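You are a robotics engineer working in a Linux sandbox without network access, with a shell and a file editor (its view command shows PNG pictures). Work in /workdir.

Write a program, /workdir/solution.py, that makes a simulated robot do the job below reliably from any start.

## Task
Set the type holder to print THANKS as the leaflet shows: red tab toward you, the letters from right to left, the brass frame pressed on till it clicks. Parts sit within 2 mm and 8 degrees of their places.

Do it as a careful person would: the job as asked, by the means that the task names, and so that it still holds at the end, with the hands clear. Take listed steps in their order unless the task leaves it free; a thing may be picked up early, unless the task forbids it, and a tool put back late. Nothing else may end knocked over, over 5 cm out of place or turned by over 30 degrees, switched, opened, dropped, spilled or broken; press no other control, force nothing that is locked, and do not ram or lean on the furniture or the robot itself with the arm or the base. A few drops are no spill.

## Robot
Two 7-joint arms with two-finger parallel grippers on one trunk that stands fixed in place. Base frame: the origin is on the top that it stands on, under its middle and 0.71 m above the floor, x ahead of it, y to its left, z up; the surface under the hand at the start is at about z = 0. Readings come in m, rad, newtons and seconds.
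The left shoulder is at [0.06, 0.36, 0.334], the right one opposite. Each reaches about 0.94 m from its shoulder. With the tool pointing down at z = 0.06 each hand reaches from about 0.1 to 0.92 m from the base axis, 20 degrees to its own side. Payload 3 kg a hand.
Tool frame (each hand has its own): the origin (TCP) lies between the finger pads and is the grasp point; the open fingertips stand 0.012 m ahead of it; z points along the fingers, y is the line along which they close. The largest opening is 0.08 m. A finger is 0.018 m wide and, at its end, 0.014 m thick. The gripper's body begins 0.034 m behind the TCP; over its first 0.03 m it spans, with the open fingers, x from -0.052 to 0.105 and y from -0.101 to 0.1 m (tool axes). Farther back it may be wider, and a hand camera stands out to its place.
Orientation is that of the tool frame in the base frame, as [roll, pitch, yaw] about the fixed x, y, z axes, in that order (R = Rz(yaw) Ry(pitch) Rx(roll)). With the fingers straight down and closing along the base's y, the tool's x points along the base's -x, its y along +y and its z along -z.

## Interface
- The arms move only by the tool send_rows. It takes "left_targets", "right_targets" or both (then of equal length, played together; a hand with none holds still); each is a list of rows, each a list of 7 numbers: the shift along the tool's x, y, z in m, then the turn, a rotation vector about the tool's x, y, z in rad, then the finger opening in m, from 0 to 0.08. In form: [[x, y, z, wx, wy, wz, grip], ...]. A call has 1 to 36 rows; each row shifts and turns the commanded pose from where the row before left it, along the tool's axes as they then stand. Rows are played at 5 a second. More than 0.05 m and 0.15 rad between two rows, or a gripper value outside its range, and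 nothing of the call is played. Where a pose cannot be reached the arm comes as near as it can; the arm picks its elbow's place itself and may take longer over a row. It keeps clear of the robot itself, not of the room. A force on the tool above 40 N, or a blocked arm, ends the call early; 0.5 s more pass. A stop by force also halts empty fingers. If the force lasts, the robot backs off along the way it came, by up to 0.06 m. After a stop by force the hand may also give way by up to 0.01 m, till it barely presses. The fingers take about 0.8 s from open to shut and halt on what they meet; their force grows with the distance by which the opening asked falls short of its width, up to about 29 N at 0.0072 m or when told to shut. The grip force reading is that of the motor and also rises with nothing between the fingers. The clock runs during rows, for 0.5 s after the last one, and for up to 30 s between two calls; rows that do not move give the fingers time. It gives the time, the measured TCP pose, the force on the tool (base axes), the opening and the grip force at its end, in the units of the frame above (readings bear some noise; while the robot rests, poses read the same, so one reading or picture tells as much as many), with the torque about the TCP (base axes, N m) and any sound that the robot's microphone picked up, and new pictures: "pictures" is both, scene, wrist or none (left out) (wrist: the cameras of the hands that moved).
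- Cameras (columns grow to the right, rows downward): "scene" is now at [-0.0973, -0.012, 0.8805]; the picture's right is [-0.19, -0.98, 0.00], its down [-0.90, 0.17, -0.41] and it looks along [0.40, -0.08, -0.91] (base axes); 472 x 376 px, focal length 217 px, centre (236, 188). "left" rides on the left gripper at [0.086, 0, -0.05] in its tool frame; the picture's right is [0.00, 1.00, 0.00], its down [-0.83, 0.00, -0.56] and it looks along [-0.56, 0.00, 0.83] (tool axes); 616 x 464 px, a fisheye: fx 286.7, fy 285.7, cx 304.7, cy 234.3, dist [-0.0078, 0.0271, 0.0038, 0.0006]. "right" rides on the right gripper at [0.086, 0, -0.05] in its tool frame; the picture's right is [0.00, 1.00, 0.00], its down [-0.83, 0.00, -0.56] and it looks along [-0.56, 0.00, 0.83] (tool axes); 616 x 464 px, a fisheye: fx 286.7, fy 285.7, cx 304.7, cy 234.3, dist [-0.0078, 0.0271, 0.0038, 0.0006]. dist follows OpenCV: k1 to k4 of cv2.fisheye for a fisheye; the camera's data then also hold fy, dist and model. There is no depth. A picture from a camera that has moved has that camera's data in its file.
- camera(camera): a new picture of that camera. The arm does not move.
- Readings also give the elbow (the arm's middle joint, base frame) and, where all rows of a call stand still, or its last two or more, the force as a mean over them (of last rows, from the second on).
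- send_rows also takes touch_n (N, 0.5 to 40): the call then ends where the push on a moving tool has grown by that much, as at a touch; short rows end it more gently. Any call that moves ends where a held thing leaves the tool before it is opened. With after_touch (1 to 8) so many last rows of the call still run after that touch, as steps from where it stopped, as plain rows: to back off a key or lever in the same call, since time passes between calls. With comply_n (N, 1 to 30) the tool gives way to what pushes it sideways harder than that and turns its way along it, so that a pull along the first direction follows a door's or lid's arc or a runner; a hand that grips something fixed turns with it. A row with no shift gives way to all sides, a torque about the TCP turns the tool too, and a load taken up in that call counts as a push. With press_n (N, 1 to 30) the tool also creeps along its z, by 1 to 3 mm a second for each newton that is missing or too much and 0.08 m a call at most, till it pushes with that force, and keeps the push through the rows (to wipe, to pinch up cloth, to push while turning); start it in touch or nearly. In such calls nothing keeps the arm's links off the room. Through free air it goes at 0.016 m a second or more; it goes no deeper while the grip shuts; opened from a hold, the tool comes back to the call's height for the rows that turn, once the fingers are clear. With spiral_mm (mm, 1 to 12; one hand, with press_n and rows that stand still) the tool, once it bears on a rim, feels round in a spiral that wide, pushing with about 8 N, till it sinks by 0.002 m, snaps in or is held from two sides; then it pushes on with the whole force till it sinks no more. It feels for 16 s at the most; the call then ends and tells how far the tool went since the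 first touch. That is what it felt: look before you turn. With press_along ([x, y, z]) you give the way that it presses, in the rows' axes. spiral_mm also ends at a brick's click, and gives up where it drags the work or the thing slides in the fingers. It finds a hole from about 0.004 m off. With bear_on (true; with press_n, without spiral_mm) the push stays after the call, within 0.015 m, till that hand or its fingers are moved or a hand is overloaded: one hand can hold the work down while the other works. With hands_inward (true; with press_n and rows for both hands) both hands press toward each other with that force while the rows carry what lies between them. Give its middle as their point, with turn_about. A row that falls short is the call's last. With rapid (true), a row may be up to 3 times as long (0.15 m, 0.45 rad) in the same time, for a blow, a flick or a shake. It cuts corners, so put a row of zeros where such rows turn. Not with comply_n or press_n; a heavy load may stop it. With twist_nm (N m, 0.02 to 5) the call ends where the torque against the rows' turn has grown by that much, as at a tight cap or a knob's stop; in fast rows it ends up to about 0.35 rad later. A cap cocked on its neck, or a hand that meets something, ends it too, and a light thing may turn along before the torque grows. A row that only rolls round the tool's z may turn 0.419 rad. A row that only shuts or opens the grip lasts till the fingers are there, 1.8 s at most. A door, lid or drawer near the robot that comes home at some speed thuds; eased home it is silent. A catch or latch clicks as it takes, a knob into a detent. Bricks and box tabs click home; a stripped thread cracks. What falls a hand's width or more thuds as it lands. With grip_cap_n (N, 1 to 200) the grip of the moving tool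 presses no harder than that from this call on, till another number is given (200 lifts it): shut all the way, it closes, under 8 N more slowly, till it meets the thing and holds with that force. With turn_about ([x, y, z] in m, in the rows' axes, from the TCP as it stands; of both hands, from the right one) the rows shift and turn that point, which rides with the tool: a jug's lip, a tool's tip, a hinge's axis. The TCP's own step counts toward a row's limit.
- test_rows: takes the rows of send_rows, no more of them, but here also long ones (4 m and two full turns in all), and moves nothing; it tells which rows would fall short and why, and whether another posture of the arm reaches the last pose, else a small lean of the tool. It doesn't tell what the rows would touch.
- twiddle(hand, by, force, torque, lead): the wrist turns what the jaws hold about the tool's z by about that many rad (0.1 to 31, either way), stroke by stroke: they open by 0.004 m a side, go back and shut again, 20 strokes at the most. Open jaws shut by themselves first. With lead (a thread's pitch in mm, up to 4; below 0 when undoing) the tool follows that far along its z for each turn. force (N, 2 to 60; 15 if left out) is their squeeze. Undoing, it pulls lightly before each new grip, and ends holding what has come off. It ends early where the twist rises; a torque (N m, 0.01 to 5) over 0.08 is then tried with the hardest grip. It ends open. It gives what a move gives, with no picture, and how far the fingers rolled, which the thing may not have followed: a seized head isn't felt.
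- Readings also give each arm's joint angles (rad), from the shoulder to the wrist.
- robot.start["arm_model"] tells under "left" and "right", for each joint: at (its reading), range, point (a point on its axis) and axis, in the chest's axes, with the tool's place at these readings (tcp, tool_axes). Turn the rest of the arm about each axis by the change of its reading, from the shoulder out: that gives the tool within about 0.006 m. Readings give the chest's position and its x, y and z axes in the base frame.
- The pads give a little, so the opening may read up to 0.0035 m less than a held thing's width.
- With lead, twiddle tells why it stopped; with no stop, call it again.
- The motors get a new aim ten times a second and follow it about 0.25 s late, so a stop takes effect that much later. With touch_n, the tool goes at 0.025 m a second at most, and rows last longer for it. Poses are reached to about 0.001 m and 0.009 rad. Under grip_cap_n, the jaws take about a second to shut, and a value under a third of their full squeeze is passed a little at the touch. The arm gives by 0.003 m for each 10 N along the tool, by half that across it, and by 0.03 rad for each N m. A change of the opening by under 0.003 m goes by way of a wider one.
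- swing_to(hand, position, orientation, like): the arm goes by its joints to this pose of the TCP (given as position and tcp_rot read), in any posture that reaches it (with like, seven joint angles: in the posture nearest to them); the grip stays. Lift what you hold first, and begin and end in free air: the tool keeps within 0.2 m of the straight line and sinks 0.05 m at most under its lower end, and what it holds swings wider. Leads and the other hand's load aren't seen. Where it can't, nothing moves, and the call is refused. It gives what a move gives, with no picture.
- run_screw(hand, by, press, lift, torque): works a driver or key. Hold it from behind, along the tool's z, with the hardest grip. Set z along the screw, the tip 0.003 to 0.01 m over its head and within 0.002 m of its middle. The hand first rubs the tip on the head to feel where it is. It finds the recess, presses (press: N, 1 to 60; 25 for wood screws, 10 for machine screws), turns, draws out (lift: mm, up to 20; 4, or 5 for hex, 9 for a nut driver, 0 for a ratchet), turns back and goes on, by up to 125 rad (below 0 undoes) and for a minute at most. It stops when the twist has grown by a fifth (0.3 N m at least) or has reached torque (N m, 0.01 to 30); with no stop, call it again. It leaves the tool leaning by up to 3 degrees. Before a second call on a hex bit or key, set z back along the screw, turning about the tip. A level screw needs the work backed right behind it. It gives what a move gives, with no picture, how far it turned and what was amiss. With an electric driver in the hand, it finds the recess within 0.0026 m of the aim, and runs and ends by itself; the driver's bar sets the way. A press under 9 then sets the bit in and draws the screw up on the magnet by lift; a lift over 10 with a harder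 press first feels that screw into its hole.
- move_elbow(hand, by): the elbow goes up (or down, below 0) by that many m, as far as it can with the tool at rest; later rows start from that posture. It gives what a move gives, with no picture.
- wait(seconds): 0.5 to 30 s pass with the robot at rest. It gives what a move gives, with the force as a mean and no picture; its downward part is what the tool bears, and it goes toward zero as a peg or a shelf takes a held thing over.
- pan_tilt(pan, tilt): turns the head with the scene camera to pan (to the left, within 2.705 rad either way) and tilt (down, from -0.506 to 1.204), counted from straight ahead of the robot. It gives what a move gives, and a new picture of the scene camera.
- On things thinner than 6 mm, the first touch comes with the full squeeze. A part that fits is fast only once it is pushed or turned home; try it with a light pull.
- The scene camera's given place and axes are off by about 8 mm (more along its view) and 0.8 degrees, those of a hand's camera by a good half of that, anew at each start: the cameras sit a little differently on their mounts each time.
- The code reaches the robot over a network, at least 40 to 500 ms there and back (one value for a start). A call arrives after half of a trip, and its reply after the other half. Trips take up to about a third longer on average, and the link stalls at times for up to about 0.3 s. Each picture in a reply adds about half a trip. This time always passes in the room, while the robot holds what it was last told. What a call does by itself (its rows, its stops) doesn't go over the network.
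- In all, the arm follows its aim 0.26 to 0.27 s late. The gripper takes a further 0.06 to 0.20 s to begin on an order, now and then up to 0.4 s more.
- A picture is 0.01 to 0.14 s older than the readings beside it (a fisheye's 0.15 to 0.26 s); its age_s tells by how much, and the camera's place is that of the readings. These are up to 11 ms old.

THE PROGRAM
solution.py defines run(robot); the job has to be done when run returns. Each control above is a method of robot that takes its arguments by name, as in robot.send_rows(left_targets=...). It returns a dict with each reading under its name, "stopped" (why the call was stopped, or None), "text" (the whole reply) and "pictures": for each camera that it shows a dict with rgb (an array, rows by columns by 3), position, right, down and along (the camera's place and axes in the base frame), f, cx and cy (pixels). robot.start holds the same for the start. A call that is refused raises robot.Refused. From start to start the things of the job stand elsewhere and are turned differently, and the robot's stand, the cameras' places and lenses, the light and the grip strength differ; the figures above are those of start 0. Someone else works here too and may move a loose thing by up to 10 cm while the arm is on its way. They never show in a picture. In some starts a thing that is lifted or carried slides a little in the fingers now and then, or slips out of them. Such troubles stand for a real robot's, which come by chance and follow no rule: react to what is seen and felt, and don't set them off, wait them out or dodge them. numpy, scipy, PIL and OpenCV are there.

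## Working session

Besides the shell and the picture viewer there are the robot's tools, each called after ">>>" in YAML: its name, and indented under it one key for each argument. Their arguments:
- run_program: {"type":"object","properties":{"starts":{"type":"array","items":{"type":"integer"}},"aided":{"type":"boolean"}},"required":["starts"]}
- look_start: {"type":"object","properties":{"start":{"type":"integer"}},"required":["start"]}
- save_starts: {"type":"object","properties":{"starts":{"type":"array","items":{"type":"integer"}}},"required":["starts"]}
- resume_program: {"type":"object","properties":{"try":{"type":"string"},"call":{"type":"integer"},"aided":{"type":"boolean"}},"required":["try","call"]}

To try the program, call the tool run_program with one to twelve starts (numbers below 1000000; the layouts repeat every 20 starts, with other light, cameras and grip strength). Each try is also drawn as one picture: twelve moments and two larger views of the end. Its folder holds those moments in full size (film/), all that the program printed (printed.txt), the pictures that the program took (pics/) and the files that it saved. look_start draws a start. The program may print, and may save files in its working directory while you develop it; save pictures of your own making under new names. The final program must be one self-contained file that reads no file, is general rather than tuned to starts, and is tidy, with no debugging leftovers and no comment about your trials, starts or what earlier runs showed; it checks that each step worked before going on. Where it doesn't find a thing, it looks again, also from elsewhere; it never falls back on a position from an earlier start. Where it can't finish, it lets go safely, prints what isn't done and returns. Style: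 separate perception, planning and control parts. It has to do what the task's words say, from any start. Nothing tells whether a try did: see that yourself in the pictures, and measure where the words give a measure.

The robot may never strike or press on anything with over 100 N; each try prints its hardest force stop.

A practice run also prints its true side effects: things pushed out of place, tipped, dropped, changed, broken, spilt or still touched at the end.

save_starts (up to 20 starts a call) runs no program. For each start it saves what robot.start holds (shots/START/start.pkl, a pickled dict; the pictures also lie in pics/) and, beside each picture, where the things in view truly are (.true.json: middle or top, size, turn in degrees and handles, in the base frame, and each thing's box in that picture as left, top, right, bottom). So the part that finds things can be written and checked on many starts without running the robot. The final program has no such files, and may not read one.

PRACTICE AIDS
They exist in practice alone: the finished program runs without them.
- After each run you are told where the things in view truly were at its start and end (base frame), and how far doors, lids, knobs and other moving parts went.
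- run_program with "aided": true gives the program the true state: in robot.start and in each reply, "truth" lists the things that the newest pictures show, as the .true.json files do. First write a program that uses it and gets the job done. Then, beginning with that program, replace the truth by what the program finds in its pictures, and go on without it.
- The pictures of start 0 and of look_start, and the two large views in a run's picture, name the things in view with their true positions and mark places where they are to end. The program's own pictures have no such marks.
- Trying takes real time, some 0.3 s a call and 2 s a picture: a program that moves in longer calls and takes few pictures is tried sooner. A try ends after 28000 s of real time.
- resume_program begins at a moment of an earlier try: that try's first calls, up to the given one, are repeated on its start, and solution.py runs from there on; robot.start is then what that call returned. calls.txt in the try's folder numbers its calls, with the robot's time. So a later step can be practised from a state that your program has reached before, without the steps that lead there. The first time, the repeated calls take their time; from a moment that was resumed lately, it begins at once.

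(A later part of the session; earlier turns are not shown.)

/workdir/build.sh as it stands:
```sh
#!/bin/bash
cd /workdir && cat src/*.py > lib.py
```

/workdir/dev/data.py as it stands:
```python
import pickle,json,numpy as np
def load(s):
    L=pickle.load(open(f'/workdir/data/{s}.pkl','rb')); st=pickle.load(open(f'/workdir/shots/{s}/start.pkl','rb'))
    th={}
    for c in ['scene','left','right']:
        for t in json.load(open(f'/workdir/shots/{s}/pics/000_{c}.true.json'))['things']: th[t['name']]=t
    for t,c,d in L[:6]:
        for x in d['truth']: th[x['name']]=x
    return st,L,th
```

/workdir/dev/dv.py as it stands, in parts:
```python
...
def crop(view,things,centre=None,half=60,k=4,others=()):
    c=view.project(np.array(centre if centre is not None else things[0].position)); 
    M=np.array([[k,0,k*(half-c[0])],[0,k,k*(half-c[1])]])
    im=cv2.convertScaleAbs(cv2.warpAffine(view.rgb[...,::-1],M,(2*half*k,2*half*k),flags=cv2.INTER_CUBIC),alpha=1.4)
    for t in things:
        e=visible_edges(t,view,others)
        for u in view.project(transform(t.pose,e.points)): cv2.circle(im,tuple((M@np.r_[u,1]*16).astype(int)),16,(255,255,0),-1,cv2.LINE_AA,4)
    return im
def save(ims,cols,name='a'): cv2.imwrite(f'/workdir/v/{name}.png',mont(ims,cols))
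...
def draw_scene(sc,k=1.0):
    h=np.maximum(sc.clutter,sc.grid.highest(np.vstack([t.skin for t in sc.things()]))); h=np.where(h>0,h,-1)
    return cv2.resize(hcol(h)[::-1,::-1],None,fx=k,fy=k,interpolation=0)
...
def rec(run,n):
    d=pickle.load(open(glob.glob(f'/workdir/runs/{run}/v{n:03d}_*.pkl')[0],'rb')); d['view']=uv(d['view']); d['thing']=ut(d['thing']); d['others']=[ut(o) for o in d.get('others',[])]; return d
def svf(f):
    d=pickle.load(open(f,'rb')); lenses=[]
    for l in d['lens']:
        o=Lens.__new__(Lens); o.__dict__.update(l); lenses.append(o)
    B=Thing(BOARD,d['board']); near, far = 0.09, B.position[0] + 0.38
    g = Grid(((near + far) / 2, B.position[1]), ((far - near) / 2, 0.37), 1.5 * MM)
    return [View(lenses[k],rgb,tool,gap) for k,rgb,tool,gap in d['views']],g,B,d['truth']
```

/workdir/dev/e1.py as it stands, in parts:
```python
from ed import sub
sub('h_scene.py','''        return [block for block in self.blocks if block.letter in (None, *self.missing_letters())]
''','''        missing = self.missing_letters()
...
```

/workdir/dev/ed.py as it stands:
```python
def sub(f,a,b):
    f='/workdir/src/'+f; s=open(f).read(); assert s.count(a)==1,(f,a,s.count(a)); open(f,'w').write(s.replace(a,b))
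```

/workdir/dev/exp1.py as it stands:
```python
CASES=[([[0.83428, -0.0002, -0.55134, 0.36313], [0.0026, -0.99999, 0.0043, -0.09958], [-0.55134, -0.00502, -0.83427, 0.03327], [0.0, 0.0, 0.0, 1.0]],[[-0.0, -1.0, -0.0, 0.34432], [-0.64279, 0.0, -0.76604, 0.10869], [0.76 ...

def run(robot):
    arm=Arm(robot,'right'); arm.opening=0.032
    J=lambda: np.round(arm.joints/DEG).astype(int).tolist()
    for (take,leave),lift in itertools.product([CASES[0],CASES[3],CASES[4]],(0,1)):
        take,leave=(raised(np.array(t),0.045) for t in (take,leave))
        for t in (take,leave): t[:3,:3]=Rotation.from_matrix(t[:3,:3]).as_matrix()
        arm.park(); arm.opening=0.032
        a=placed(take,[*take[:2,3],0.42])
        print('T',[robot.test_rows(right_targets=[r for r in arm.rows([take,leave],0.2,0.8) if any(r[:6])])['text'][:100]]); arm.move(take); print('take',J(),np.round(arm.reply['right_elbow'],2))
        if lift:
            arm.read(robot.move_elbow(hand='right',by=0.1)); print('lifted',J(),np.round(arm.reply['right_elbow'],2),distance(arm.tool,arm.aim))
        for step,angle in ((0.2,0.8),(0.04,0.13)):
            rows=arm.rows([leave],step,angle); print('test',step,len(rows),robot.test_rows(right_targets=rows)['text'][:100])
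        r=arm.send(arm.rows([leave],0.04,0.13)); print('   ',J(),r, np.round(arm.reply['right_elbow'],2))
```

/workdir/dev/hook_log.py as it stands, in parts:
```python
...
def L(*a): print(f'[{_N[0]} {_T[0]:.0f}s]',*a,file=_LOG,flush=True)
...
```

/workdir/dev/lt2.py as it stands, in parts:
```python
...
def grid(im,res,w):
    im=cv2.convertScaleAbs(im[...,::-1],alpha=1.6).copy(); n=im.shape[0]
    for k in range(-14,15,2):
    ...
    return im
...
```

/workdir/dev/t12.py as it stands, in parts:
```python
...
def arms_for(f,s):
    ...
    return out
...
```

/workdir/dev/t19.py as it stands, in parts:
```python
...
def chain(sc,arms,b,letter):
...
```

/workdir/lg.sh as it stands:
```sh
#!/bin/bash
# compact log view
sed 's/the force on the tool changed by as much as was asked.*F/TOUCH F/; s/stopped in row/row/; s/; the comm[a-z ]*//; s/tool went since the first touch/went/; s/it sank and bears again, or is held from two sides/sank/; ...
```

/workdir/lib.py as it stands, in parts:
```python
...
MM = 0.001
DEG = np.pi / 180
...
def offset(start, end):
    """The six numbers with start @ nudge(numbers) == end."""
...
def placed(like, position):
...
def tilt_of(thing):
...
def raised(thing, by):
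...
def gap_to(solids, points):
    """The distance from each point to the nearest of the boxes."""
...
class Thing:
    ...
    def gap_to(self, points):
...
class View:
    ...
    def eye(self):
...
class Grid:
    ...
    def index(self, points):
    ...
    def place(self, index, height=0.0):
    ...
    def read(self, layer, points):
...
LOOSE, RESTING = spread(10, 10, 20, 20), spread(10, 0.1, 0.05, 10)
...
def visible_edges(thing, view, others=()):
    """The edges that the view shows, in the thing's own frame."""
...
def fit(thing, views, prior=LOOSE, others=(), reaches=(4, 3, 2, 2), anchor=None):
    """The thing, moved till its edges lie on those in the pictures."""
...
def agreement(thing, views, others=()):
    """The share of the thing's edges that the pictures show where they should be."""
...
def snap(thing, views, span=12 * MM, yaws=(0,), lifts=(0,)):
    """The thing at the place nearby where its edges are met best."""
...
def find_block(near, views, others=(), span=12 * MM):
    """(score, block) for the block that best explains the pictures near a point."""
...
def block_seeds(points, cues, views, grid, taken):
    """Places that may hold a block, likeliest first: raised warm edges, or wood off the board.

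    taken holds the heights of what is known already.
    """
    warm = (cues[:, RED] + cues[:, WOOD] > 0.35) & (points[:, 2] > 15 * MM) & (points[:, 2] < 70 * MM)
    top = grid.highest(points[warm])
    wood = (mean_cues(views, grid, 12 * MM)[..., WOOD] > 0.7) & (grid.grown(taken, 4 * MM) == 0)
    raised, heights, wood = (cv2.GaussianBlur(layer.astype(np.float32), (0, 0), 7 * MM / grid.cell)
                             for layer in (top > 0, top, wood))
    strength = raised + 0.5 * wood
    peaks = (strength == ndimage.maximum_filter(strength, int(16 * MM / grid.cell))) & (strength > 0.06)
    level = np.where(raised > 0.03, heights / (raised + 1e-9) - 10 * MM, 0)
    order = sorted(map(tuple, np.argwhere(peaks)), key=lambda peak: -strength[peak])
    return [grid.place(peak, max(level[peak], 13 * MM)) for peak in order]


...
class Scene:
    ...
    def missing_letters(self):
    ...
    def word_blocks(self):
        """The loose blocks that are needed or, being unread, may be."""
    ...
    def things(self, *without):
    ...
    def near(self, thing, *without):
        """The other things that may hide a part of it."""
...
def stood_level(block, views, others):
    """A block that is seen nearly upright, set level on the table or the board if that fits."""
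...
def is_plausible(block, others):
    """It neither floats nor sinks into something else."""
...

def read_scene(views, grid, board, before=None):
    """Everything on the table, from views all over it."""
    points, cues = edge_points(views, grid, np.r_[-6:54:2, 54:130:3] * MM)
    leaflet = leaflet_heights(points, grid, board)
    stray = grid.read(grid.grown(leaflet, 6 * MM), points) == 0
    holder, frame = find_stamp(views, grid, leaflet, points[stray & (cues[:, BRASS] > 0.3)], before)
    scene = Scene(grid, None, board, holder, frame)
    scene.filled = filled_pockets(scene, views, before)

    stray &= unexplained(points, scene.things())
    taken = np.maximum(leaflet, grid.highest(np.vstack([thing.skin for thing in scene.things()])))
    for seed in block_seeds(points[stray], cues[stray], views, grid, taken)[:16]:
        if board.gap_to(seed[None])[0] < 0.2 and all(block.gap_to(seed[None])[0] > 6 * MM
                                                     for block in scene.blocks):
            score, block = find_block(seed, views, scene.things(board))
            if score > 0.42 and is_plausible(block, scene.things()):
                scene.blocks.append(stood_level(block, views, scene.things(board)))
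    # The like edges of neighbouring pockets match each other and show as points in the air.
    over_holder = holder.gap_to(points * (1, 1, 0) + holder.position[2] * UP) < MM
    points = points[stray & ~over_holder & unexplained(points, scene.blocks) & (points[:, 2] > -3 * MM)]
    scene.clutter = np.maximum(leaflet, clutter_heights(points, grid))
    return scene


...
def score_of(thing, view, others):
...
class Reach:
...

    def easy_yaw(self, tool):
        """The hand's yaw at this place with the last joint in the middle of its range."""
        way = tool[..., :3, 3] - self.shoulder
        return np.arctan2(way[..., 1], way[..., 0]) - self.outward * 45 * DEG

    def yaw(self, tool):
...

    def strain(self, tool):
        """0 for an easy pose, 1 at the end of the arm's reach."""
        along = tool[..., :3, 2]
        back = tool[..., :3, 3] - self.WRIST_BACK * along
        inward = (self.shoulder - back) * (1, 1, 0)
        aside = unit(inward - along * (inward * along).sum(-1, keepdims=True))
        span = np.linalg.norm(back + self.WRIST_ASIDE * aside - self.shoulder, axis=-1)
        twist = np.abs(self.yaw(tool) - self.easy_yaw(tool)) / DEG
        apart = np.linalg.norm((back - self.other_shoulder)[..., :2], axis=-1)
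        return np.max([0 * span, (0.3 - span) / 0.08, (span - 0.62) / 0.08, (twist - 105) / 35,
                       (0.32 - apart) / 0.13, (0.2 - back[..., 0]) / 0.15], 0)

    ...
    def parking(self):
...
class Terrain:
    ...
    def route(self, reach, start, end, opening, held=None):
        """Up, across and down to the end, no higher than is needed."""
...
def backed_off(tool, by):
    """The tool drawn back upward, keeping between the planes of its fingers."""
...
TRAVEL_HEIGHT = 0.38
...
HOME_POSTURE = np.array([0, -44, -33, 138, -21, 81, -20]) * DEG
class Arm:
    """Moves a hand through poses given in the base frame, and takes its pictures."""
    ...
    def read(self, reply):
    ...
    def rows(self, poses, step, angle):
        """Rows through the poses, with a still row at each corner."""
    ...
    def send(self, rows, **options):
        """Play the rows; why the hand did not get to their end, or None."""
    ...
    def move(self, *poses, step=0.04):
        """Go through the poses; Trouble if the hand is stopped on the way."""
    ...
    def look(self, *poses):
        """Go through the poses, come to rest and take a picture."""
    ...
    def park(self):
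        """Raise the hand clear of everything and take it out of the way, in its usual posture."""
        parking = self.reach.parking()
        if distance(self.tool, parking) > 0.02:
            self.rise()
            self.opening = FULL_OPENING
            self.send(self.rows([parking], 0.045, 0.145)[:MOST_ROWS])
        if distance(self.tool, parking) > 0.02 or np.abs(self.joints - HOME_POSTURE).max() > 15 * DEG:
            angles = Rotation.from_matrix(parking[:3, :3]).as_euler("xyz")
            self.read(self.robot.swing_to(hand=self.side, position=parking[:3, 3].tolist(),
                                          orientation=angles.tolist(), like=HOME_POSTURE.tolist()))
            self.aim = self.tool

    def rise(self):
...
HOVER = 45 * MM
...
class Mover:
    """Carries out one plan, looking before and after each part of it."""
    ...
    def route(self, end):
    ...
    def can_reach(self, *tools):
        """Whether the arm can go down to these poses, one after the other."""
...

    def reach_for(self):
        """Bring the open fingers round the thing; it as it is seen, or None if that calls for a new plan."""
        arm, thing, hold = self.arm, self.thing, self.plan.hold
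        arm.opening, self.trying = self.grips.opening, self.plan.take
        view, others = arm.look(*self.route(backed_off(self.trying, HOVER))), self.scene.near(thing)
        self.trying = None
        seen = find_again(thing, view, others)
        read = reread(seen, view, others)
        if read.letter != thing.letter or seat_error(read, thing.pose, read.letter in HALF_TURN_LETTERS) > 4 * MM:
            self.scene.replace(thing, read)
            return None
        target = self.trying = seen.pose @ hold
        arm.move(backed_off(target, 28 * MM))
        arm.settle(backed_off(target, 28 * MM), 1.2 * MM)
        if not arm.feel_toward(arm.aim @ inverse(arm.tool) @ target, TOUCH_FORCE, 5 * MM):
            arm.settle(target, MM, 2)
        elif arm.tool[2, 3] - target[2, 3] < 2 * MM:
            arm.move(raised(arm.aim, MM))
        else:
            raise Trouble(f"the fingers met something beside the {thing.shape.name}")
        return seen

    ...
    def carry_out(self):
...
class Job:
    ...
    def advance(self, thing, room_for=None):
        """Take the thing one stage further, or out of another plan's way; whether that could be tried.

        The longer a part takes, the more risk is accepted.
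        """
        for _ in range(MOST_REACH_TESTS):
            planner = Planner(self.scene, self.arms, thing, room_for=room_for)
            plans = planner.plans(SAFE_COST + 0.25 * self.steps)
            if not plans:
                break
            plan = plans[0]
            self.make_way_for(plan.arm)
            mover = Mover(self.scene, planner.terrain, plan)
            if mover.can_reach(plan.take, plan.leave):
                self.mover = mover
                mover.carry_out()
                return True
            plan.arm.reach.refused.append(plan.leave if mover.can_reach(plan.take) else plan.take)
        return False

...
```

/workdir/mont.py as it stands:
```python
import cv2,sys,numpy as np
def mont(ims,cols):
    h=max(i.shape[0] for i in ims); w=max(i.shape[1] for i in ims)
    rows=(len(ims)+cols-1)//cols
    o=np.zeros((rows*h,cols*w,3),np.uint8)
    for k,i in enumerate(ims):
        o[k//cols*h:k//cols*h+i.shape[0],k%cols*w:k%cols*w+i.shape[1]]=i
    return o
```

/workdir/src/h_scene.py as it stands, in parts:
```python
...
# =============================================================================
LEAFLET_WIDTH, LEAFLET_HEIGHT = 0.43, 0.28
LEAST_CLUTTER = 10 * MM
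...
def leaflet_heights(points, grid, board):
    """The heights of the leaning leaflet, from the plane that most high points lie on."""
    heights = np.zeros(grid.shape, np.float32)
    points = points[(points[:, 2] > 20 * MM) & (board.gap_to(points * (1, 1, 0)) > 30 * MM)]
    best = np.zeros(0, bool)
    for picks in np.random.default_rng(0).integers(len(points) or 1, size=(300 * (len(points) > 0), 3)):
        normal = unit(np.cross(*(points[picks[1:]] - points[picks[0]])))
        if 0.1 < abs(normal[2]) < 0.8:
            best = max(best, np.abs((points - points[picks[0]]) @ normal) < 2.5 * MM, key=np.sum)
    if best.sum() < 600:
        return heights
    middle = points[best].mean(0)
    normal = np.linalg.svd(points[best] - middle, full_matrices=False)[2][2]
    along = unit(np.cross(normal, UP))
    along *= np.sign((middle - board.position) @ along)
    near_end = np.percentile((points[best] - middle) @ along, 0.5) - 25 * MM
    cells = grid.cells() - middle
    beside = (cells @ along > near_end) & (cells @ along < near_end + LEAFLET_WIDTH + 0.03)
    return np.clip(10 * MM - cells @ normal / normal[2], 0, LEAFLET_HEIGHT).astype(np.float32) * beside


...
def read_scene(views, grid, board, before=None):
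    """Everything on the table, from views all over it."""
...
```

View /workdir/v/a.png

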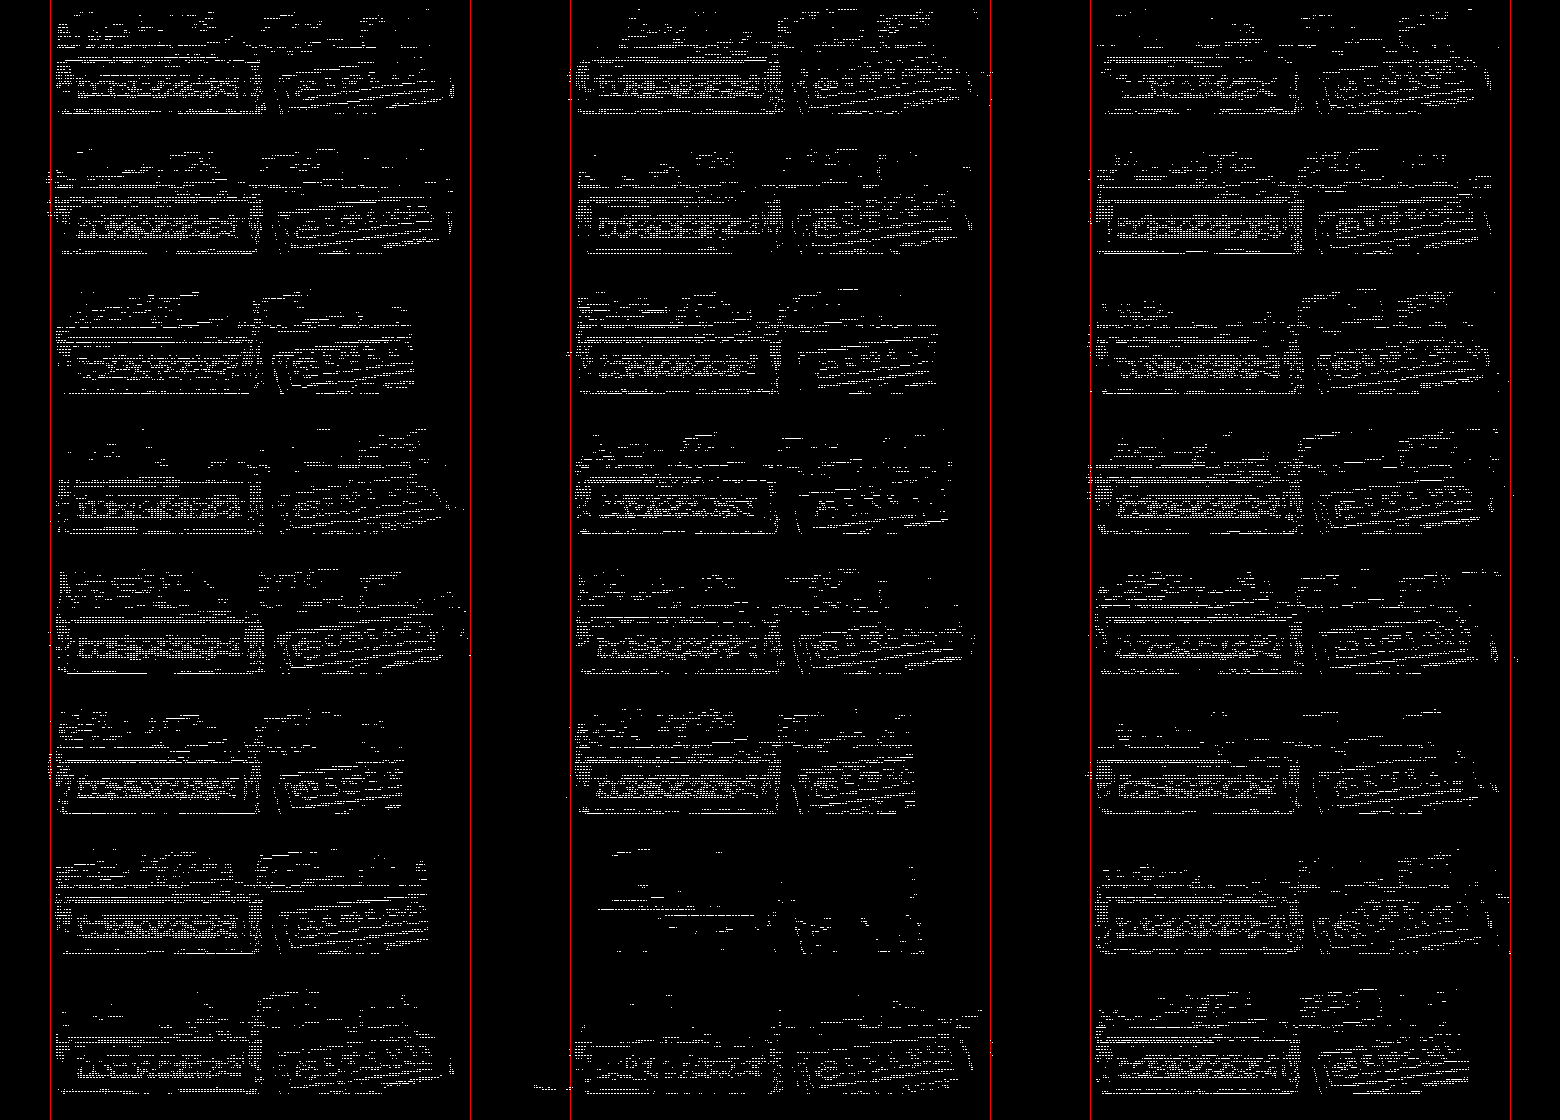

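```bash
cd /workdir/dev && export OMP_NUM_THREADS=1 && cat > e2.py <<'E'
from ed import sub
sub('h_scene.py','''    near_end = np.percentile((points[best] - middle) @ along, 0.5) - 25 * MM
    cells = grid.cells() - middle
    beside = (cells @ along > near_end) & (cells @ along < near_end + LEAFLET_WIDTH + 0.03)
    return np.clip(10 * MM - cells @ normal / normal[2], 0, LEAFLET_HEIGHT).astype(np.float32) * beside
''','''    printed = points[best & (points[:, 2] > min(45 * MM, middle[2]))]
    near_end = np.percentile((printed - middle) @ along, 0.7) - LEAFLET_MARGIN
    cells = grid.cells() - middle
    beside = (cells @ along > near_end) & (cells @ along < near_end + LEAFLET_WIDTH)
    return np.clip(5 * MM - cells @ normal / normal[2], 0, LEAFLET_HEIGHT).astype(np.float32) * beside
''')
sub('h_scene.py','LEAFLET_WIDTH, LEAFLET_HEIGHT = 0.43, 0.28','LEAFLET_WIDTH, LEAFLET_HEIGHT, LEAFLET_MARGIN = 0.445, 0.28, 0.013')
E
python e2.py; cd ..; ./build.sh; cd dev; cat > t24.py <<'E'
from dv import *
from t12 import arms_for
from t19 import chain
for k in (2,3,4,5,6):
    f=f'/workdir/runs/034_start60/sv{k}.pkl'
    V,g,B,T=svf(f)
    _fb=find_block
    def fb(seed,*a):
        r=_fb(seed,*a); print('   seed',(seed*1e3).round(),'%.2f'%r[0],r[1] and (r[1].letter,(r[1].position*1e3).round(),round(tilt_of(r[1].pose)/DEG))); return r
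    lib.find_block=fb
    sc=read_scene(V,g,B); print([(b.letter,(b.position*1e3).round()) for b in sc.blocks])
    S=[b for b in sc.blocks if b.letter=='S']
    if S: 
        im=draw_scene(sc,1.5); cv2.imwrite('/workdir/v/b.png',im); chain(sc,arms_for(f,60),S[0],'S')
E
python t24.py
```

```text
   seed [ 539. -146.   16.] 0.44 (None, array([ 546., -146.,   12.]), 2)
   seed [311. -21.  29.] 0.83 ('E', array([312., -16.,  24.]), 0)
   seed [375. -77.  29.] 0.76 ('L', array([379., -72.,  24.]), 1)
   seed [162.  31.  13.] 0.47 (None, array([165.,  18.,  13.]), 171)
[(None, array([ 546., -146.,   12.])), ('E', array([312., -16.,  24.])), ('L', array([379., -72.,  24.]))]
   seed [ 540. -146.   16.] 0.55 ('S', array([ 546., -146.,   12.]), 0)
   seed [311. -20.  29.] 0.74 ('E', array([313., -17.,  24.]), 6)
   seed [375. -75.  28.] 0.79 ('L', array([379., -72.,  24.]), 1)
   seed [ 251. -132.   28.] 0.57 (None, array([ 240., -118.,   14.]), 13)
   seed [ 192. -102.   16.] 0.35 (None, array([ 182., -115.,   13.]), 75)
[('S', array([ 546., -146.,   12.])), ('E', array([312., -16.,  24.])), ('L', array([379., -72.,  24.]))]
   S [ 546. -146.] tilt 0 8889 ('r c2.4 w20/32 y101p-35>y180p-31 lean4 rest0', array([ 396., -146.]), 'later 0.7') t4.6
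   S [ 396. -146.] tilt 0 272 ('r c0.7 w20/32 y180p0>y94p0 lean0 rest0', array([229.,   8.]), 'later 0.0') t0.4
   seed [ 540. -144.   17.] 0.61 ('S', array([ 546., -146.,   13.]), 0)
   seed [311. -20.  29.] 0.85 ('E', array([312., -16.,  24.]), 1)
   seed [374. -77.  29.] 0.80 ('L', array([379., -72.,  24.]), 1)
   seed [ 195. -108.   18.] 0.41 (None, array([ 185., -113.,   21.]), 76)
[('S', array([ 546., -146.,   12.])), ('E', array([312., -16.,  24.])), ('L', array([379., -72.,  24.]))]
   S [ 546. -146.] tilt 0 7495 ('r c2.8 w20/35 y97p-30>y162p-30 lean0 rest0', array([ 335., -135.]), 'later 0.7') t2.4
   S [ 335. -135.] tilt 0 259 ('l c0.7 w20/32 y-15p0>y-86p0 lean0 rest0', array([229.,   8.]), 'later 0.0') t0.5
   seed [311. -19.  29.] 0.87 ('E', array([312., -16.,  24.]), 1)
   seed [ 539. -145.   16.] 0.51 ('S', array([ 546., -146.,   12.]), 1)
   seed [374. -75.  28.] 0.82 ('L', array([379., -72.,  24.]), 0)
[('E', array([312., -16.,  24.])), ('S', array([ 546., -146.,   12.])), ('L', array([379., -72.,  24.]))]
   S [ 546. -146.] tilt 0 199 ('r c2.3 w20/32 y99p-35>y150p-31 lean4 rest0', array([371., -12.]), 'later 0.7') t1.2
   S [371. -12.] tilt 0 265 ('r c0.7 w20/32 y150p0>y94p0 lean0 rest0', array([229.,   8.]), 'later 0.0') t0.5
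   seed [309. -21.  28.] 0.85 ('E', array([312., -16.,  24.]), 0)
   seed [ 540. -144.   16.] 0.49 (None, array([ 546., -146.,   12.]), 2)
   seed [375. -77.  29.] 0.82 ('L', array([379., -72.,  24.]), 1)
   seed [158.  31.  13.] 0.44 (None, array([166.,  17.,  14.]), 177)
   seed [159.  31.  13.] 0.41 (None, array([166.,  16.,  15.]), 174)
[('E', array([312., -16.,  24.])), (None, array([ 546., -146.,   12.])), ('L', array([379., -72.,  24.]))]
```

```bash
cd /workdir/dev && export OMP_NUM_THREADS=1 && cat > e3.py <<'E'
from ed import sub
sub('h_scene.py','''def read_scene(views, grid, board, before=None):
''','''def add_blocks(scene, seeds, views):
    """List the blocks that are found at the seeds; the doubtful ones too while letters are lacking."""
    def add(block):
        if is_plausible(block, scene.things()):
            scene.blocks.append(stood_level(block, views, scene.things(scene.board)))

    doubtful = []
    for seed in seeds[scene.board.gap_to(seeds) < 0.22]:
        if all(block.gap_to(seed[None])[0] > 6 * MM for block in scene.blocks):
            score, block = find_block(seed, views, scene.things(scene.board))
            if score > 0.42:
                add(block)
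            elif score > 0.28:
                doubtful.append((score, block))
    for _, block in sorted(doubtful, key=lambda pair: -pair[0]):
        if len(scene.word_blocks()) < len(scene.missing_letters()):
            add(block)


def read_scene(views, grid, board, before=None):
''')
sub('h_scene.py','''    for seed in block_seeds(points[stray], cues[stray], views, grid, taken)[:16]:
        if board.gap_to(seed[None])[0] < 0.2 and all(block.gap_to(seed[None])[0] > 6 * MM
                                                     for block in scene.blocks):
            score, block = find_block(seed, views, scene.things(board))
            if score > 0.42 and is_plausible(block, scene.things()):
                scene.blocks.append(stood_level(block, views, scene.things(board)))
''','''    add_blocks(scene, block_seeds(points[stray], cues[stray], views, grid, taken)[:16], views)
''')
sub('g_blocks.py','''    return [grid.place(peak, max(level[peak], 13 * MM)) for peak in order]
''','''    return np.reshape([grid.place(peak, max(level[peak], 13 * MM)) for peak in order], (-1, 3))
''')
sub('i_reach.py','''    def easy_yaw(self, tool):
        """The hand's yaw at this place with the last joint in the middle of its range."""
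        way = tool[..., :3, 3] - self.shoulder
        return np.arctan2(way[..., 1], way[..., 0]) - self.outward * 45 * DEG
''','''    def bearing(self, tool):
        way = tool[..., :3, 3] - self.shoulder
        return np.arctan2(way[..., 1], way[..., 0])

    def easy_yaw(self, tool):
        """The hand's yaw at this place with the last joint in the middle of its range."""
        return self.bearing(tool) - self.outward * 45 * DEG
''')
sub('i_reach.py','''    def strain(self, tool):
''','''    def straight_posture(self, tool):
        """Rough joint angles for a high pose, with the elbow over the line from shoulder to hand."""
        first, last = -self.outward * (self.bearing(tool) - np.array([0, self.yaw(tool)]))
        return np.r_[first, np.array([-20, 0, 120, 0, 80]) * DEG, last]

    def strain(self, tool):
''')
sub('k_control.py','''            angles = Rotation.from_matrix(parking[:3, :3]).as_euler("xyz")
            self.read(self.robot.swing_to(hand=self.side, position=parking[:3, 3].tolist(),
                                          orientation=angles.tolist(), like=HOME_POSTURE.tolist()))
            self.aim = self.tool
''','''            self.swing(parking, HOME_POSTURE)

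    def swing(self, target, posture):
        angles = Rotation.from_matrix(target[:3, :3]).as_euler("xyz")
        self.read(self.robot.swing_to(hand=self.side, position=target[:3, 3].tolist(),
                                      orientation=angles.tolist(), like=posture.tolist()))
        self.aim = self.tool

    def come_down_straight(self, target):
        """Start afresh and go to the target from high above it, in a straight posture."""
        opening, above = self.opening, placed(target, [*target[:2, 3], TRAVEL_HEIGHT])
        self.park()
        with contextlib.suppress(self.robot.Refused):
            self.swing(above, self.reach.straight_posture(above))
        self.opening = opening
        self.move(above, target)
''')
sub('l_handling.py','''    def reach_for(self):
        """Bring the open fingers round the thing; it as it is seen, or None if that calls for a new plan."""
        arm, thing, hold = self.arm, self.thing, self.plan.hold
        arm.opening, self.trying = self.grips.opening, self.plan.take
        view, others = arm.look(*self.route(backed_off(self.trying, HOVER))), self.scene.near(thing)
        self.trying = None
''','''    def approach(self):
        """Bring the hand over the thing; whether the arm can go on from the posture that it arrives in."""
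        arm, plan, hover = self.arm, self.plan, backed_off(self.plan.take, HOVER)
        arm.opening, self.trying = self.grips.opening, plan.take
        arm.move(*self.route(hover))
        if not self.can_reach(plan.take, plan.leave):
            arm.come_down_straight(hover)
        self.trying = None
        return self.can_reach(plan.take, plan.leave)

    def reach_for(self):
        """Bring the open fingers round the thing; it as it is seen, or None if that calls for a new plan."""
        arm, thing, hold = self.arm, self.thing, self.plan.hold
        view, others = arm.look(), self.scene.near(thing)
''')
sub('n_job.py','''            mover = Mover(self.scene, planner.terrain, plan)
            if mover.can_reach(plan.take, plan.leave):
                self.mover = mover
                mover.carry_out()
''','''            mover = self.mover = Mover(self.scene, planner.terrain, plan)
            if mover.can_reach(plan.take, plan.leave) and mover.approach():
                mover.carry_out()
''')
E
python e3.py; cd ..; grep -n "def stages" -A14 src/i_reach.py | head -5; cat >> dev/hook_log.py <<'E'
_cds=Arm.come_down_straight
def _straight(s,t):
    j=np.round(s.joints/DEG).astype(int).tolist(); _cds(s,t); L('  STRAIGHTENED',j,'->',np.round(s.joints/DEG).astype(int).tolist())
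Arm.come_down_straight=_straight
E
./mk.sh; python - <<'E'
s=open('/workdir/dev/exp1.py').read()
s=s[:s.index('def run')]+'''
def run(robot):
  for side in ('right','left'):
    arm=Arm(robot,side)
    J=lambda: np.round(arm.joints/DEG).astype(int).tolist()
    M=np.diag([1,-1,1,1.]) if side=='left' else np.eye(4)
    for (take,leave) in [CASES[0],CASES[3],CASES[5]]:
        take,leave=(M@raised(np.array(t),0.065)@M for t in (take,leave))
        for t in (take,leave): t[:3,:3]=Rotation.from_matrix(t[:3,:3]).as_matrix()
        arm.opening=0.032
        arm.come_down_straight(take); print('take',J(),np.round(arm.reply['right_elbow'],2),arm.gap)
        if side=='right':
            r=arm.send(arm.rows([leave],0.04,0.13)); print('   ',J(),r, np.round(arm.reply['right_elbow'],2))
    arm.park()
'''
open('/workdir/dev/exp1.py','w').write(s)
E
cat lib.py dev/exp1.py > solution.py
```

```text
53:    def stages(self, start, end, step, angle):
54-        """Poses on the way to the end, the last one included; the way bends round the shoulder."""
55-        ways = np.array([start[:3, 3], end[:3, 3]]) - self.shoulder
56-        radii, bearings = np.hypot(*ways.T[:2]), np.arctan2(ways[:, 1], ways[:, 0])
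57-        length = np.linalg.norm([np.ptp(radii), np.ptp(bearings) * radii.max(), np.ptp(ways[:, 2])])
```

>>> resume_program:
  try: "034_start66"
  call: 187
  aided: true

```text
start 66: the program ran to its end; ended at 461 s after 32 calls; force stops 0; side effects: none; picture: runs/038_start66/film.png
truly, at the start (base frame, m): type holder middle [0.245, 0.01, 0.023], turned -90.0 degrees; letter t block middle [0.472, 0.069, 0.014], turned 112.0 degrees; letter h block middle [0.184, -0.109, 0.026], turned -68.0 degrees; letter a block middle [0.325, 0.154, 0.014], turned -98.0 degrees; letter n block middle [0.357, 0.079, 0.026], turned -179.0 degrees; letter k block middle [0.311, -0.019, 0.026], turned 32.0 degrees; letter s block middle [0.324, -0.149, 0.012], turned 165.0 degrees; brass frame middle [0.173, 0.01, 0.02], turned -90.0 degrees; stamp leaflet middle [0.609, 0.136, 0.133], turned -88.0 degrees; flask lid middle [0.717, -0.138, 0.147], turned -90.0 degrees; phone stand middle [0.402, -0.223, 0.037], turned -114.0 degrees; frosted glass bowl middle [0.693, -0.32, 0.021], turned -90.0 degrees; vacuum flask middle [0.717, -0.138, 0.073], turned -90.0 degrees; remote control middle [0.679, -0.192, 0.007], turned -99.0 degrees; olive gel pen cap middle [0.4, 0.164, 0.004], turned 81.0 degrees; frosted gel pen cap middle [0.319, 0.187, 0.004], turned -102.0 degrees
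truly, at the end (base frame, m): type holder middle [0.244, 0.01, 0.023], turned -91.0 degrees; letter t block middle [0.248, -0.048, 0.036], turned -90.0 degrees; letter h block middle [0.248, -0.025, 0.036], turned -90.0 degrees; letter a block middle [0.248, -0.002, 0.036], turned -91.0 degrees; letter n block middle [0.249, 0.022, 0.036], turned 89.0 degrees; letter k block middle [0.249, 0.045, 0.036], turned -90.0 degrees; letter s block middle [0.361, -0.099, 0.024], turned -90.0 degrees; brass frame middle [0.173, 0.01, 0.02], turned -90.0 degrees; pen holder middle [0.427, 0.576, 0.051], turned -83.0 degrees; grey rollerball pen middle [0.284, 0.565, 0.005], turned -92.0 degrees; aqua click pen middle [0.35, 0.506, 0.005], turned -104.0 degrees; olive gel pen middle [0.283, 0.529, 0.004], turned -94.0 degrees; thick black marker middle [0.282, 0.503, 0.008], turned -97.0 degrees; black brush pen middle [0.323, 0.484, 0.005], turned -98.0 degrees; wooden pen tray middle [0.235, -0.55, 0.012], turned 0.0 degrees; black double marker middle [0.317, 0.472, 0.005], turned -99.0 degrees
take [39, 16, -6, 136, 23, 60, -164] [ 0.19 -0.27  0.62] 0.0324
    [84, 50, -23, 85, -4, 93, -27] None [ 0.12 -0.08  0.48]
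take [40, 17, -6, 135, 23, 59, -164] [ 0.2  -0.26  0.61] 0.0319
    [86, 44, -28, 100, -18, 81, -37] None [ 0.12 -0.1   0.51]
take [65, 18, -17, 135, 51, 37, -130] [ 0.15 -0.21  0.61] 0.032
    [98, 56, -39, 84, 5, 99, -33] None [ 0.07 -0.06  0.46]
take [40, 16, -6, 136, 23, 59, -164] [-0.1  -0.4   0.62] 0.0322
take [40, 16, -6, 136, 23, 59, -164] [-0.1  -0.4   0.62] 0.033
take [65, 18, -17, 135, 51, 37, -130] [-0.1  -0.4   0.62] 0.0323
```

```bash
cd /workdir/dev && export OMP_NUM_THREADS=1 && grep -h "again block" ../runs/034_*/log.txt | awk '{print $6}' | sort | uniq -c | head -30; for s in 62 64 65 76 79 63 72; do echo == $s; ../lg.sh 034_start$s 170 | grep -E "PLAN|TROUBLE|READ|END|test:|out of reach|FAILED|elbow" ; done; cat > t27.py <<'E'
from dv import *
d=rec('034_start61',33); t,v,o=d['thing'],d['view'],d['others']
gs=[t,snap(t,[v],*d['a'])]; F=[fit(g,[v],RESTING,o,(5,4,3,2,2)) for g in gs]
print([(score_of(f,v,o),agreement(f,[v],o),len(visible_edges(f,v,o).points),offset(t.pose,f.pose)) for f in F])
save([crop(v,[x],half=70,k=4,others=o) for x in [t]+F],3)
E
python t27.py
```

```text
      1 0.47
      1 0.56
      1 0.59
      1 0.62
      1 0.67
      1 0.69
      3 0.71
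      2 0.73
      1 0.74
      1 0.75
      4 0.76
      4 0.77
      6 0.78
      2 0.79
      3 0.80
      1 0.81
      4 0.82
     11 0.83
      8 0.84
     11 0.85
     13 0.86
     14 0.87
     11 0.88
     14 0.89
     13 0.90
      7 0.91
      6 0.92
      5 0.93
      8 0.94
      1 0.95
== 62
[56 98s] PLAN block T tilt0 left c0.5 w20/32 y-120p10>y-180p10 lean0 rest0 at [389.8,135.1] later 0.7
[72 155s] PLAN block T tilt0 left c0.7 w20/32 y-90p0>y-180p0 SEAT
[96 202s] PLAN block H tilt0 right c0.1 w20/32 y13p-5>y165p-5 lean0 rest0 at [374.8,150.1] later 0.7
[112 230s] PLAN block H tilt0 right c0.7 w20/32 y75p0>y89p-0 SEAT
[127 258s] PLAN block A tilt0 right c0.1 w20/32 y141p20>y90p20 lean0 rest0 at [404.8,-44.9] later 0.7
[143 282s] PLAN block A tilt0 right c0.7 w20/32 y180p0>y88p-0 SEAT
[164 326s]   READ None -> N
[168 342s] PLAN block N tilt103 left c0.0 w20/32 y-71p3>y0p3 lean0 rest103 at [314.8,-44.9] later 1.2
[187 379s] PLAN block N tilt102 right c1.3 w20/32 y179p-27>y105p55 lean20 rest0 at [404.8,90.1] later 0.7
[203 419s] PLAN block N tilt0 right c0.7 w20/32 y195p-0>y89p-0 SEAT
[227 469s] PLAN block K tilt0 left c0.4 w20/32 y-173p-0>y-90p0 lean0 rest0 at [344.8,-44.9] later 0.7
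[247 505s] PLAN block K tilt0 right c0.7 w20/32 y0p0>y89p-0 SEAT
[275 557s] PLAN block S tilt0 right c0.7 w20/32 y133p0>y89p-0 SEAT
[292 586s] PLAN frame None tilt0 right c1.9 w54/66 y90p0>y89p-0 SEAT
[313 622s] END real 927 s
== 64
[56 94s] PLAN block T tilt0 left c0.8 w20/32 y19p-5>y-181p-5 SEAT
[79 162s] PLAN block H tilt0 right c1.7 w20/32 y12p-10>y90p-10 SEAT
[100 206s] PLAN block None tilt88 right c0.8 w20/32 y9p-7>y0p-9 lean4 rest90 at [318.9,43.7] later 1.3
[117 236s]   READ None -> A
[121 250s] PLAN block A tilt91 right c1.7 w20/32 y181p-26>y165p49 lean16 rest0 at [378.8,28.0] later 0.7
[139 288s] PLAN block A tilt0 left c0.7 w20/32 y-195p-0>y-91p0 SEAT
[159 330s] PLAN block N tilt0 left c0.7 w20/32 y-41p0>y-91p0 SEAT
[182 370s] PLAN block K tilt0 right c0.7 w20/32 y169p-0>y89p-0 SEAT
[203 418s] PLAN block S tilt30 right c0.8 w20/32 y128p-0>y89p-0 SEAT
[226 455s] PLAN frame None tilt0 left c1.3 w54/66 y-105p-0>y-91p-0 SEAT
[249 494s] END real 717 s
== 65
[54 85s] PLAN holder None tilt0 right c1.3 w48/60 y83p0>y90p0 lean0 rest0 at [310.8,163.9] later 0.0
[63 122s] TROUBLE the holder is not held as it should be
[94 178s] PLAN holder None tilt0 right c1.4 w48/60 y83p-15>y90p-15 lean0 rest0 at [310.3,163.8] later 0.0
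[109 219s] PLAN block T tilt0 right c0.7 w20/32 y146p-0>y90p-0 SEAT
[127 254s] PLAN block H tilt0 right c0.7 w20/32 y119p-0>y89p-0 SEAT
[151 298s]   READ None -> A
[155 311s] PLAN block A tilt90 right c2.0 w26/31 y169p25>y-0p25 lean0 rest90 at [424.2,4.7] later 1.3
[173 347s] PLAN block A tilt91 left c1.3 w20/32 y0p-26>y-150p57 lean8 rest0 at [349.2,34.8] later 0.7
[190 380s] PLAN block A tilt0 right c0.7 w20/32 y211p0>y90p-0 SEAT
[212 427s] PLAN block N tilt0 left c0.7 w20/32 y-25p-5>y-90p-5 lean0 rest0 at [394.2,34.7] later 0.7
[230 458s] PLAN block N tilt0 right c0.7 w20/32 y180p-0>y90p-0 SEAT
[250 495s]   READ None -> K
[251 495s] PLAN block K tilt103 right c0.1 w20/32 y-17p-17>y180p-17 lean0 rest103 at [409.2,34.7] later 1.0
[267 533s] PLAN block K tilt103 left c1.0 w20/32 y0p-28>y-105p55 lean20 rest0 at [364.2,19.7] later 0.7
[280 558s] TROUBLE the block is not where it was
[280 558s]   v31 again block FAILED truth letter k [-0.8,5.7,-0.1] tilt 0
[310 613s] PLAN block K tilt0 right c0.7 w20/32 y165p-5>y90p-5 SEAT
[332 661s] PLAN block S tilt0 right c0.8 w20/32 y14p-5>y90p-5 SEAT
[351 692s] PLAN frame None tilt0 right c0.9 w54/66 y90p-0>y90p-0 SEAT
[372 726s] END real 1028 s
== 76
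[57 95s] PLAN block T tilt0 left c0.7 w20/32 y-80p-5>y-177p-5 SEAT
[84 168s]   READ None -> A
[87 177s] PLAN block None tilt93 right c1.0 w26/38 y58p22>y135p25 lean0 rest90 at [365.7,-139.3] later 1.3
[104 202s] PLAN block None tilt89 right c1.2 w20/32 y135p-29>y75p56 lean4 rest0 at [312.7,38.5] later 0.7
[116 223s]   READ None -> H
[119 230s] PLAN block H tilt0 left c0.7 w20/32 y-106p-0>y-87p-0 SEAT
[139 261s] PLAN block A tilt90 left c2.3 w20/32 y-83p-20>y-60p54 lean16 rest0 at [372.6,41.2] later 0.7
[153 283s] PLAN block A tilt0 left c0.7 w20/32 y-59p0>y-88p-0 SEAT
[172 313s] PLAN block N tilt0 left c1.0 w20/32 y-180p0>y-88p0 SEAT
[195 360s] PLAN block K tilt0 right c0.7 w20/32 y76p0>y93p-0 SEAT
[214 391s] PLAN block S tilt0 right c1.6 w20/25 y173p-0>y93p-0 SEAT
[233 428s] PLAN frame None tilt0 left c2.7 w54/59 y-88p0>y-87p0 SEAT
[252 462s] END real 667 s
== 79
[56 109s] PLAN block T tilt0 left c0.7 w20/32 y-211p0>y-89p0 SEAT
[81 184s] PLAN block H tilt0 right c0.7 w20/32 y45p-5>y91p-5 SEAT
[102 229s] PLAN block A tilt0 left c0.7 w20/32 y-100p-0>y-89p-0 SEAT
[121 269s] PLAN block N tilt0 right c0.7 w20/32 y213p-0>y91p-0 SEAT
[143 313s] PLAN block K tilt0 right c0.9 w20/32 y139p30>y105p30 lean0 rest0 at [446.3,34.8] later 0.7
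[158 338s] PLAN block K tilt0 right c0.7 w20/32 y15p-0>y91p-0 SEAT
[179 377s] PLAN block S tilt0 right c0.7 w20/32 y154p0>y91p-0 SEAT
[201 411s] PLAN frame None tilt0 right c2.4 w54/59 y91p-0>y91p0 SEAT
[224 453s] END real 656 s
== 63
[56 91s] PLAN holder None tilt0 left c1.8 w48/60 y-94p-5>y-90p-5 lean0 rest0 at [260.7,-93.8] later 0.0
[72 135s] PLAN block T tilt0 left c0.7 w20/32 y-112p-5>y-90p-5 SEAT
[98 184s] PLAN block None tilt90 left c1.1 w26/38 y-109p0>y-120p8 lean8 rest90 at [389.4,20.6] later 2.0
[117 225s]   READ None -> H
[120 234s] PLAN block H tilt89 right c1.7 w20/32 y60p-24>y180p49 lean16 rest0 at [359.4,35.5] later 0.7
[136 268s] PLAN block H tilt0 left c0.7 w20/32 y1p0>y-90p-0 SEAT
[155 302s] PLAN block A tilt0 left c0.1 w20/32 y-66p0>y-165p0 lean0 rest0 at [314.3,65.4] later 0.7
[169 324s] PLAN block A tilt0 left c0.7 w20/32 y-75p0>y-90p0 SEAT
[191 357s] PLAN block N tilt0 left c0.7 w20/32 y-64p0>y-90p0 SEAT
[211 399s] PLAN block K tilt0 left c0.7 w20/32 y-183p0>y-89p0 SEAT
[230 437s] PLAN block S tilt0 right c0.7 w20/32 y90p-0>y92p-0 SEAT
[252 476s] PLAN frame None tilt0 left c1.2 w54/66 y-179p0>y-88p0 SEAT
[272 517s] END real 796 s
== 72
[56 104s] PLAN holder None tilt0 left c2.8 w48/60 y-87p0>y-90p0 lean0 rest0 at [316.5,-43.9] later 0.0
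[75 159s]   READ None -> T
[78 168s] PLAN block T tilt103 left c0.0 w20/32 y-101p-2>y-135p-2 lean0 rest103 at [439.6,-79.7] later 1.2
[93 202s] PLAN block T tilt103 right c0.9 w20/32 y45p-33>y105p54 lean16 rest0 at [379.3,100.2] later 0.7
[112 242s] PLAN block T tilt0 left c0.7 w20/32 y-165p-0>y-90p-0 SEAT
[131 286s] PLAN block H tilt0 right c0.0 w20/32 y23p-5>y105p-5 lean0 rest0 at [379.5,-64.8] later 0.7
[147 313s] PLAN block H tilt0 right c0.7 w20/32 y15p-0>y89p0 SEAT
[168 356s] PLAN block A tilt0 left c0.0 w20/32 y-18p-10>y-180p-10 lean0 rest0 at [379.6,-79.8] later 0.7
[186 394s] PLAN block A tilt0 right c0.7 w20/32 y90p-0>y89p0 SEAT
[205 427s] PLAN block N tilt0 right c0.8 w20/32 y171p-5>y90p-5 SEAT
[235 479s] PLAN block K tilt0 right c0.7 w20/32 y-5p0>y90p-0 SEAT
[253 513s] PLAN block S tilt0 right c0.6 w20/32 y148p20>y165p20 lean0 rest0 at [319.3,85.1] later 0.8
[266 535s] PLAN block S tilt0 right c0.8 w20/32 y75p-0>y89p-0 SEAT
[287 565s] PLAN frame None tilt0 right c0.9 w54/66 y90p0>y89p-0 SEAT
[308 599s] END real 875 s
[(np.float64(0.1342213397078571), np.float64(0.5254627592140707), 122, array([-0.001, -0.   ,  0.   ,  0.   , -0.   , -0.008])), (np.float64(0.0), np.float64(0.8776573315070904), 123, array([ 0.002,  0.002,  0.   ,  0.   , -0.   , -0.005]))]
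```

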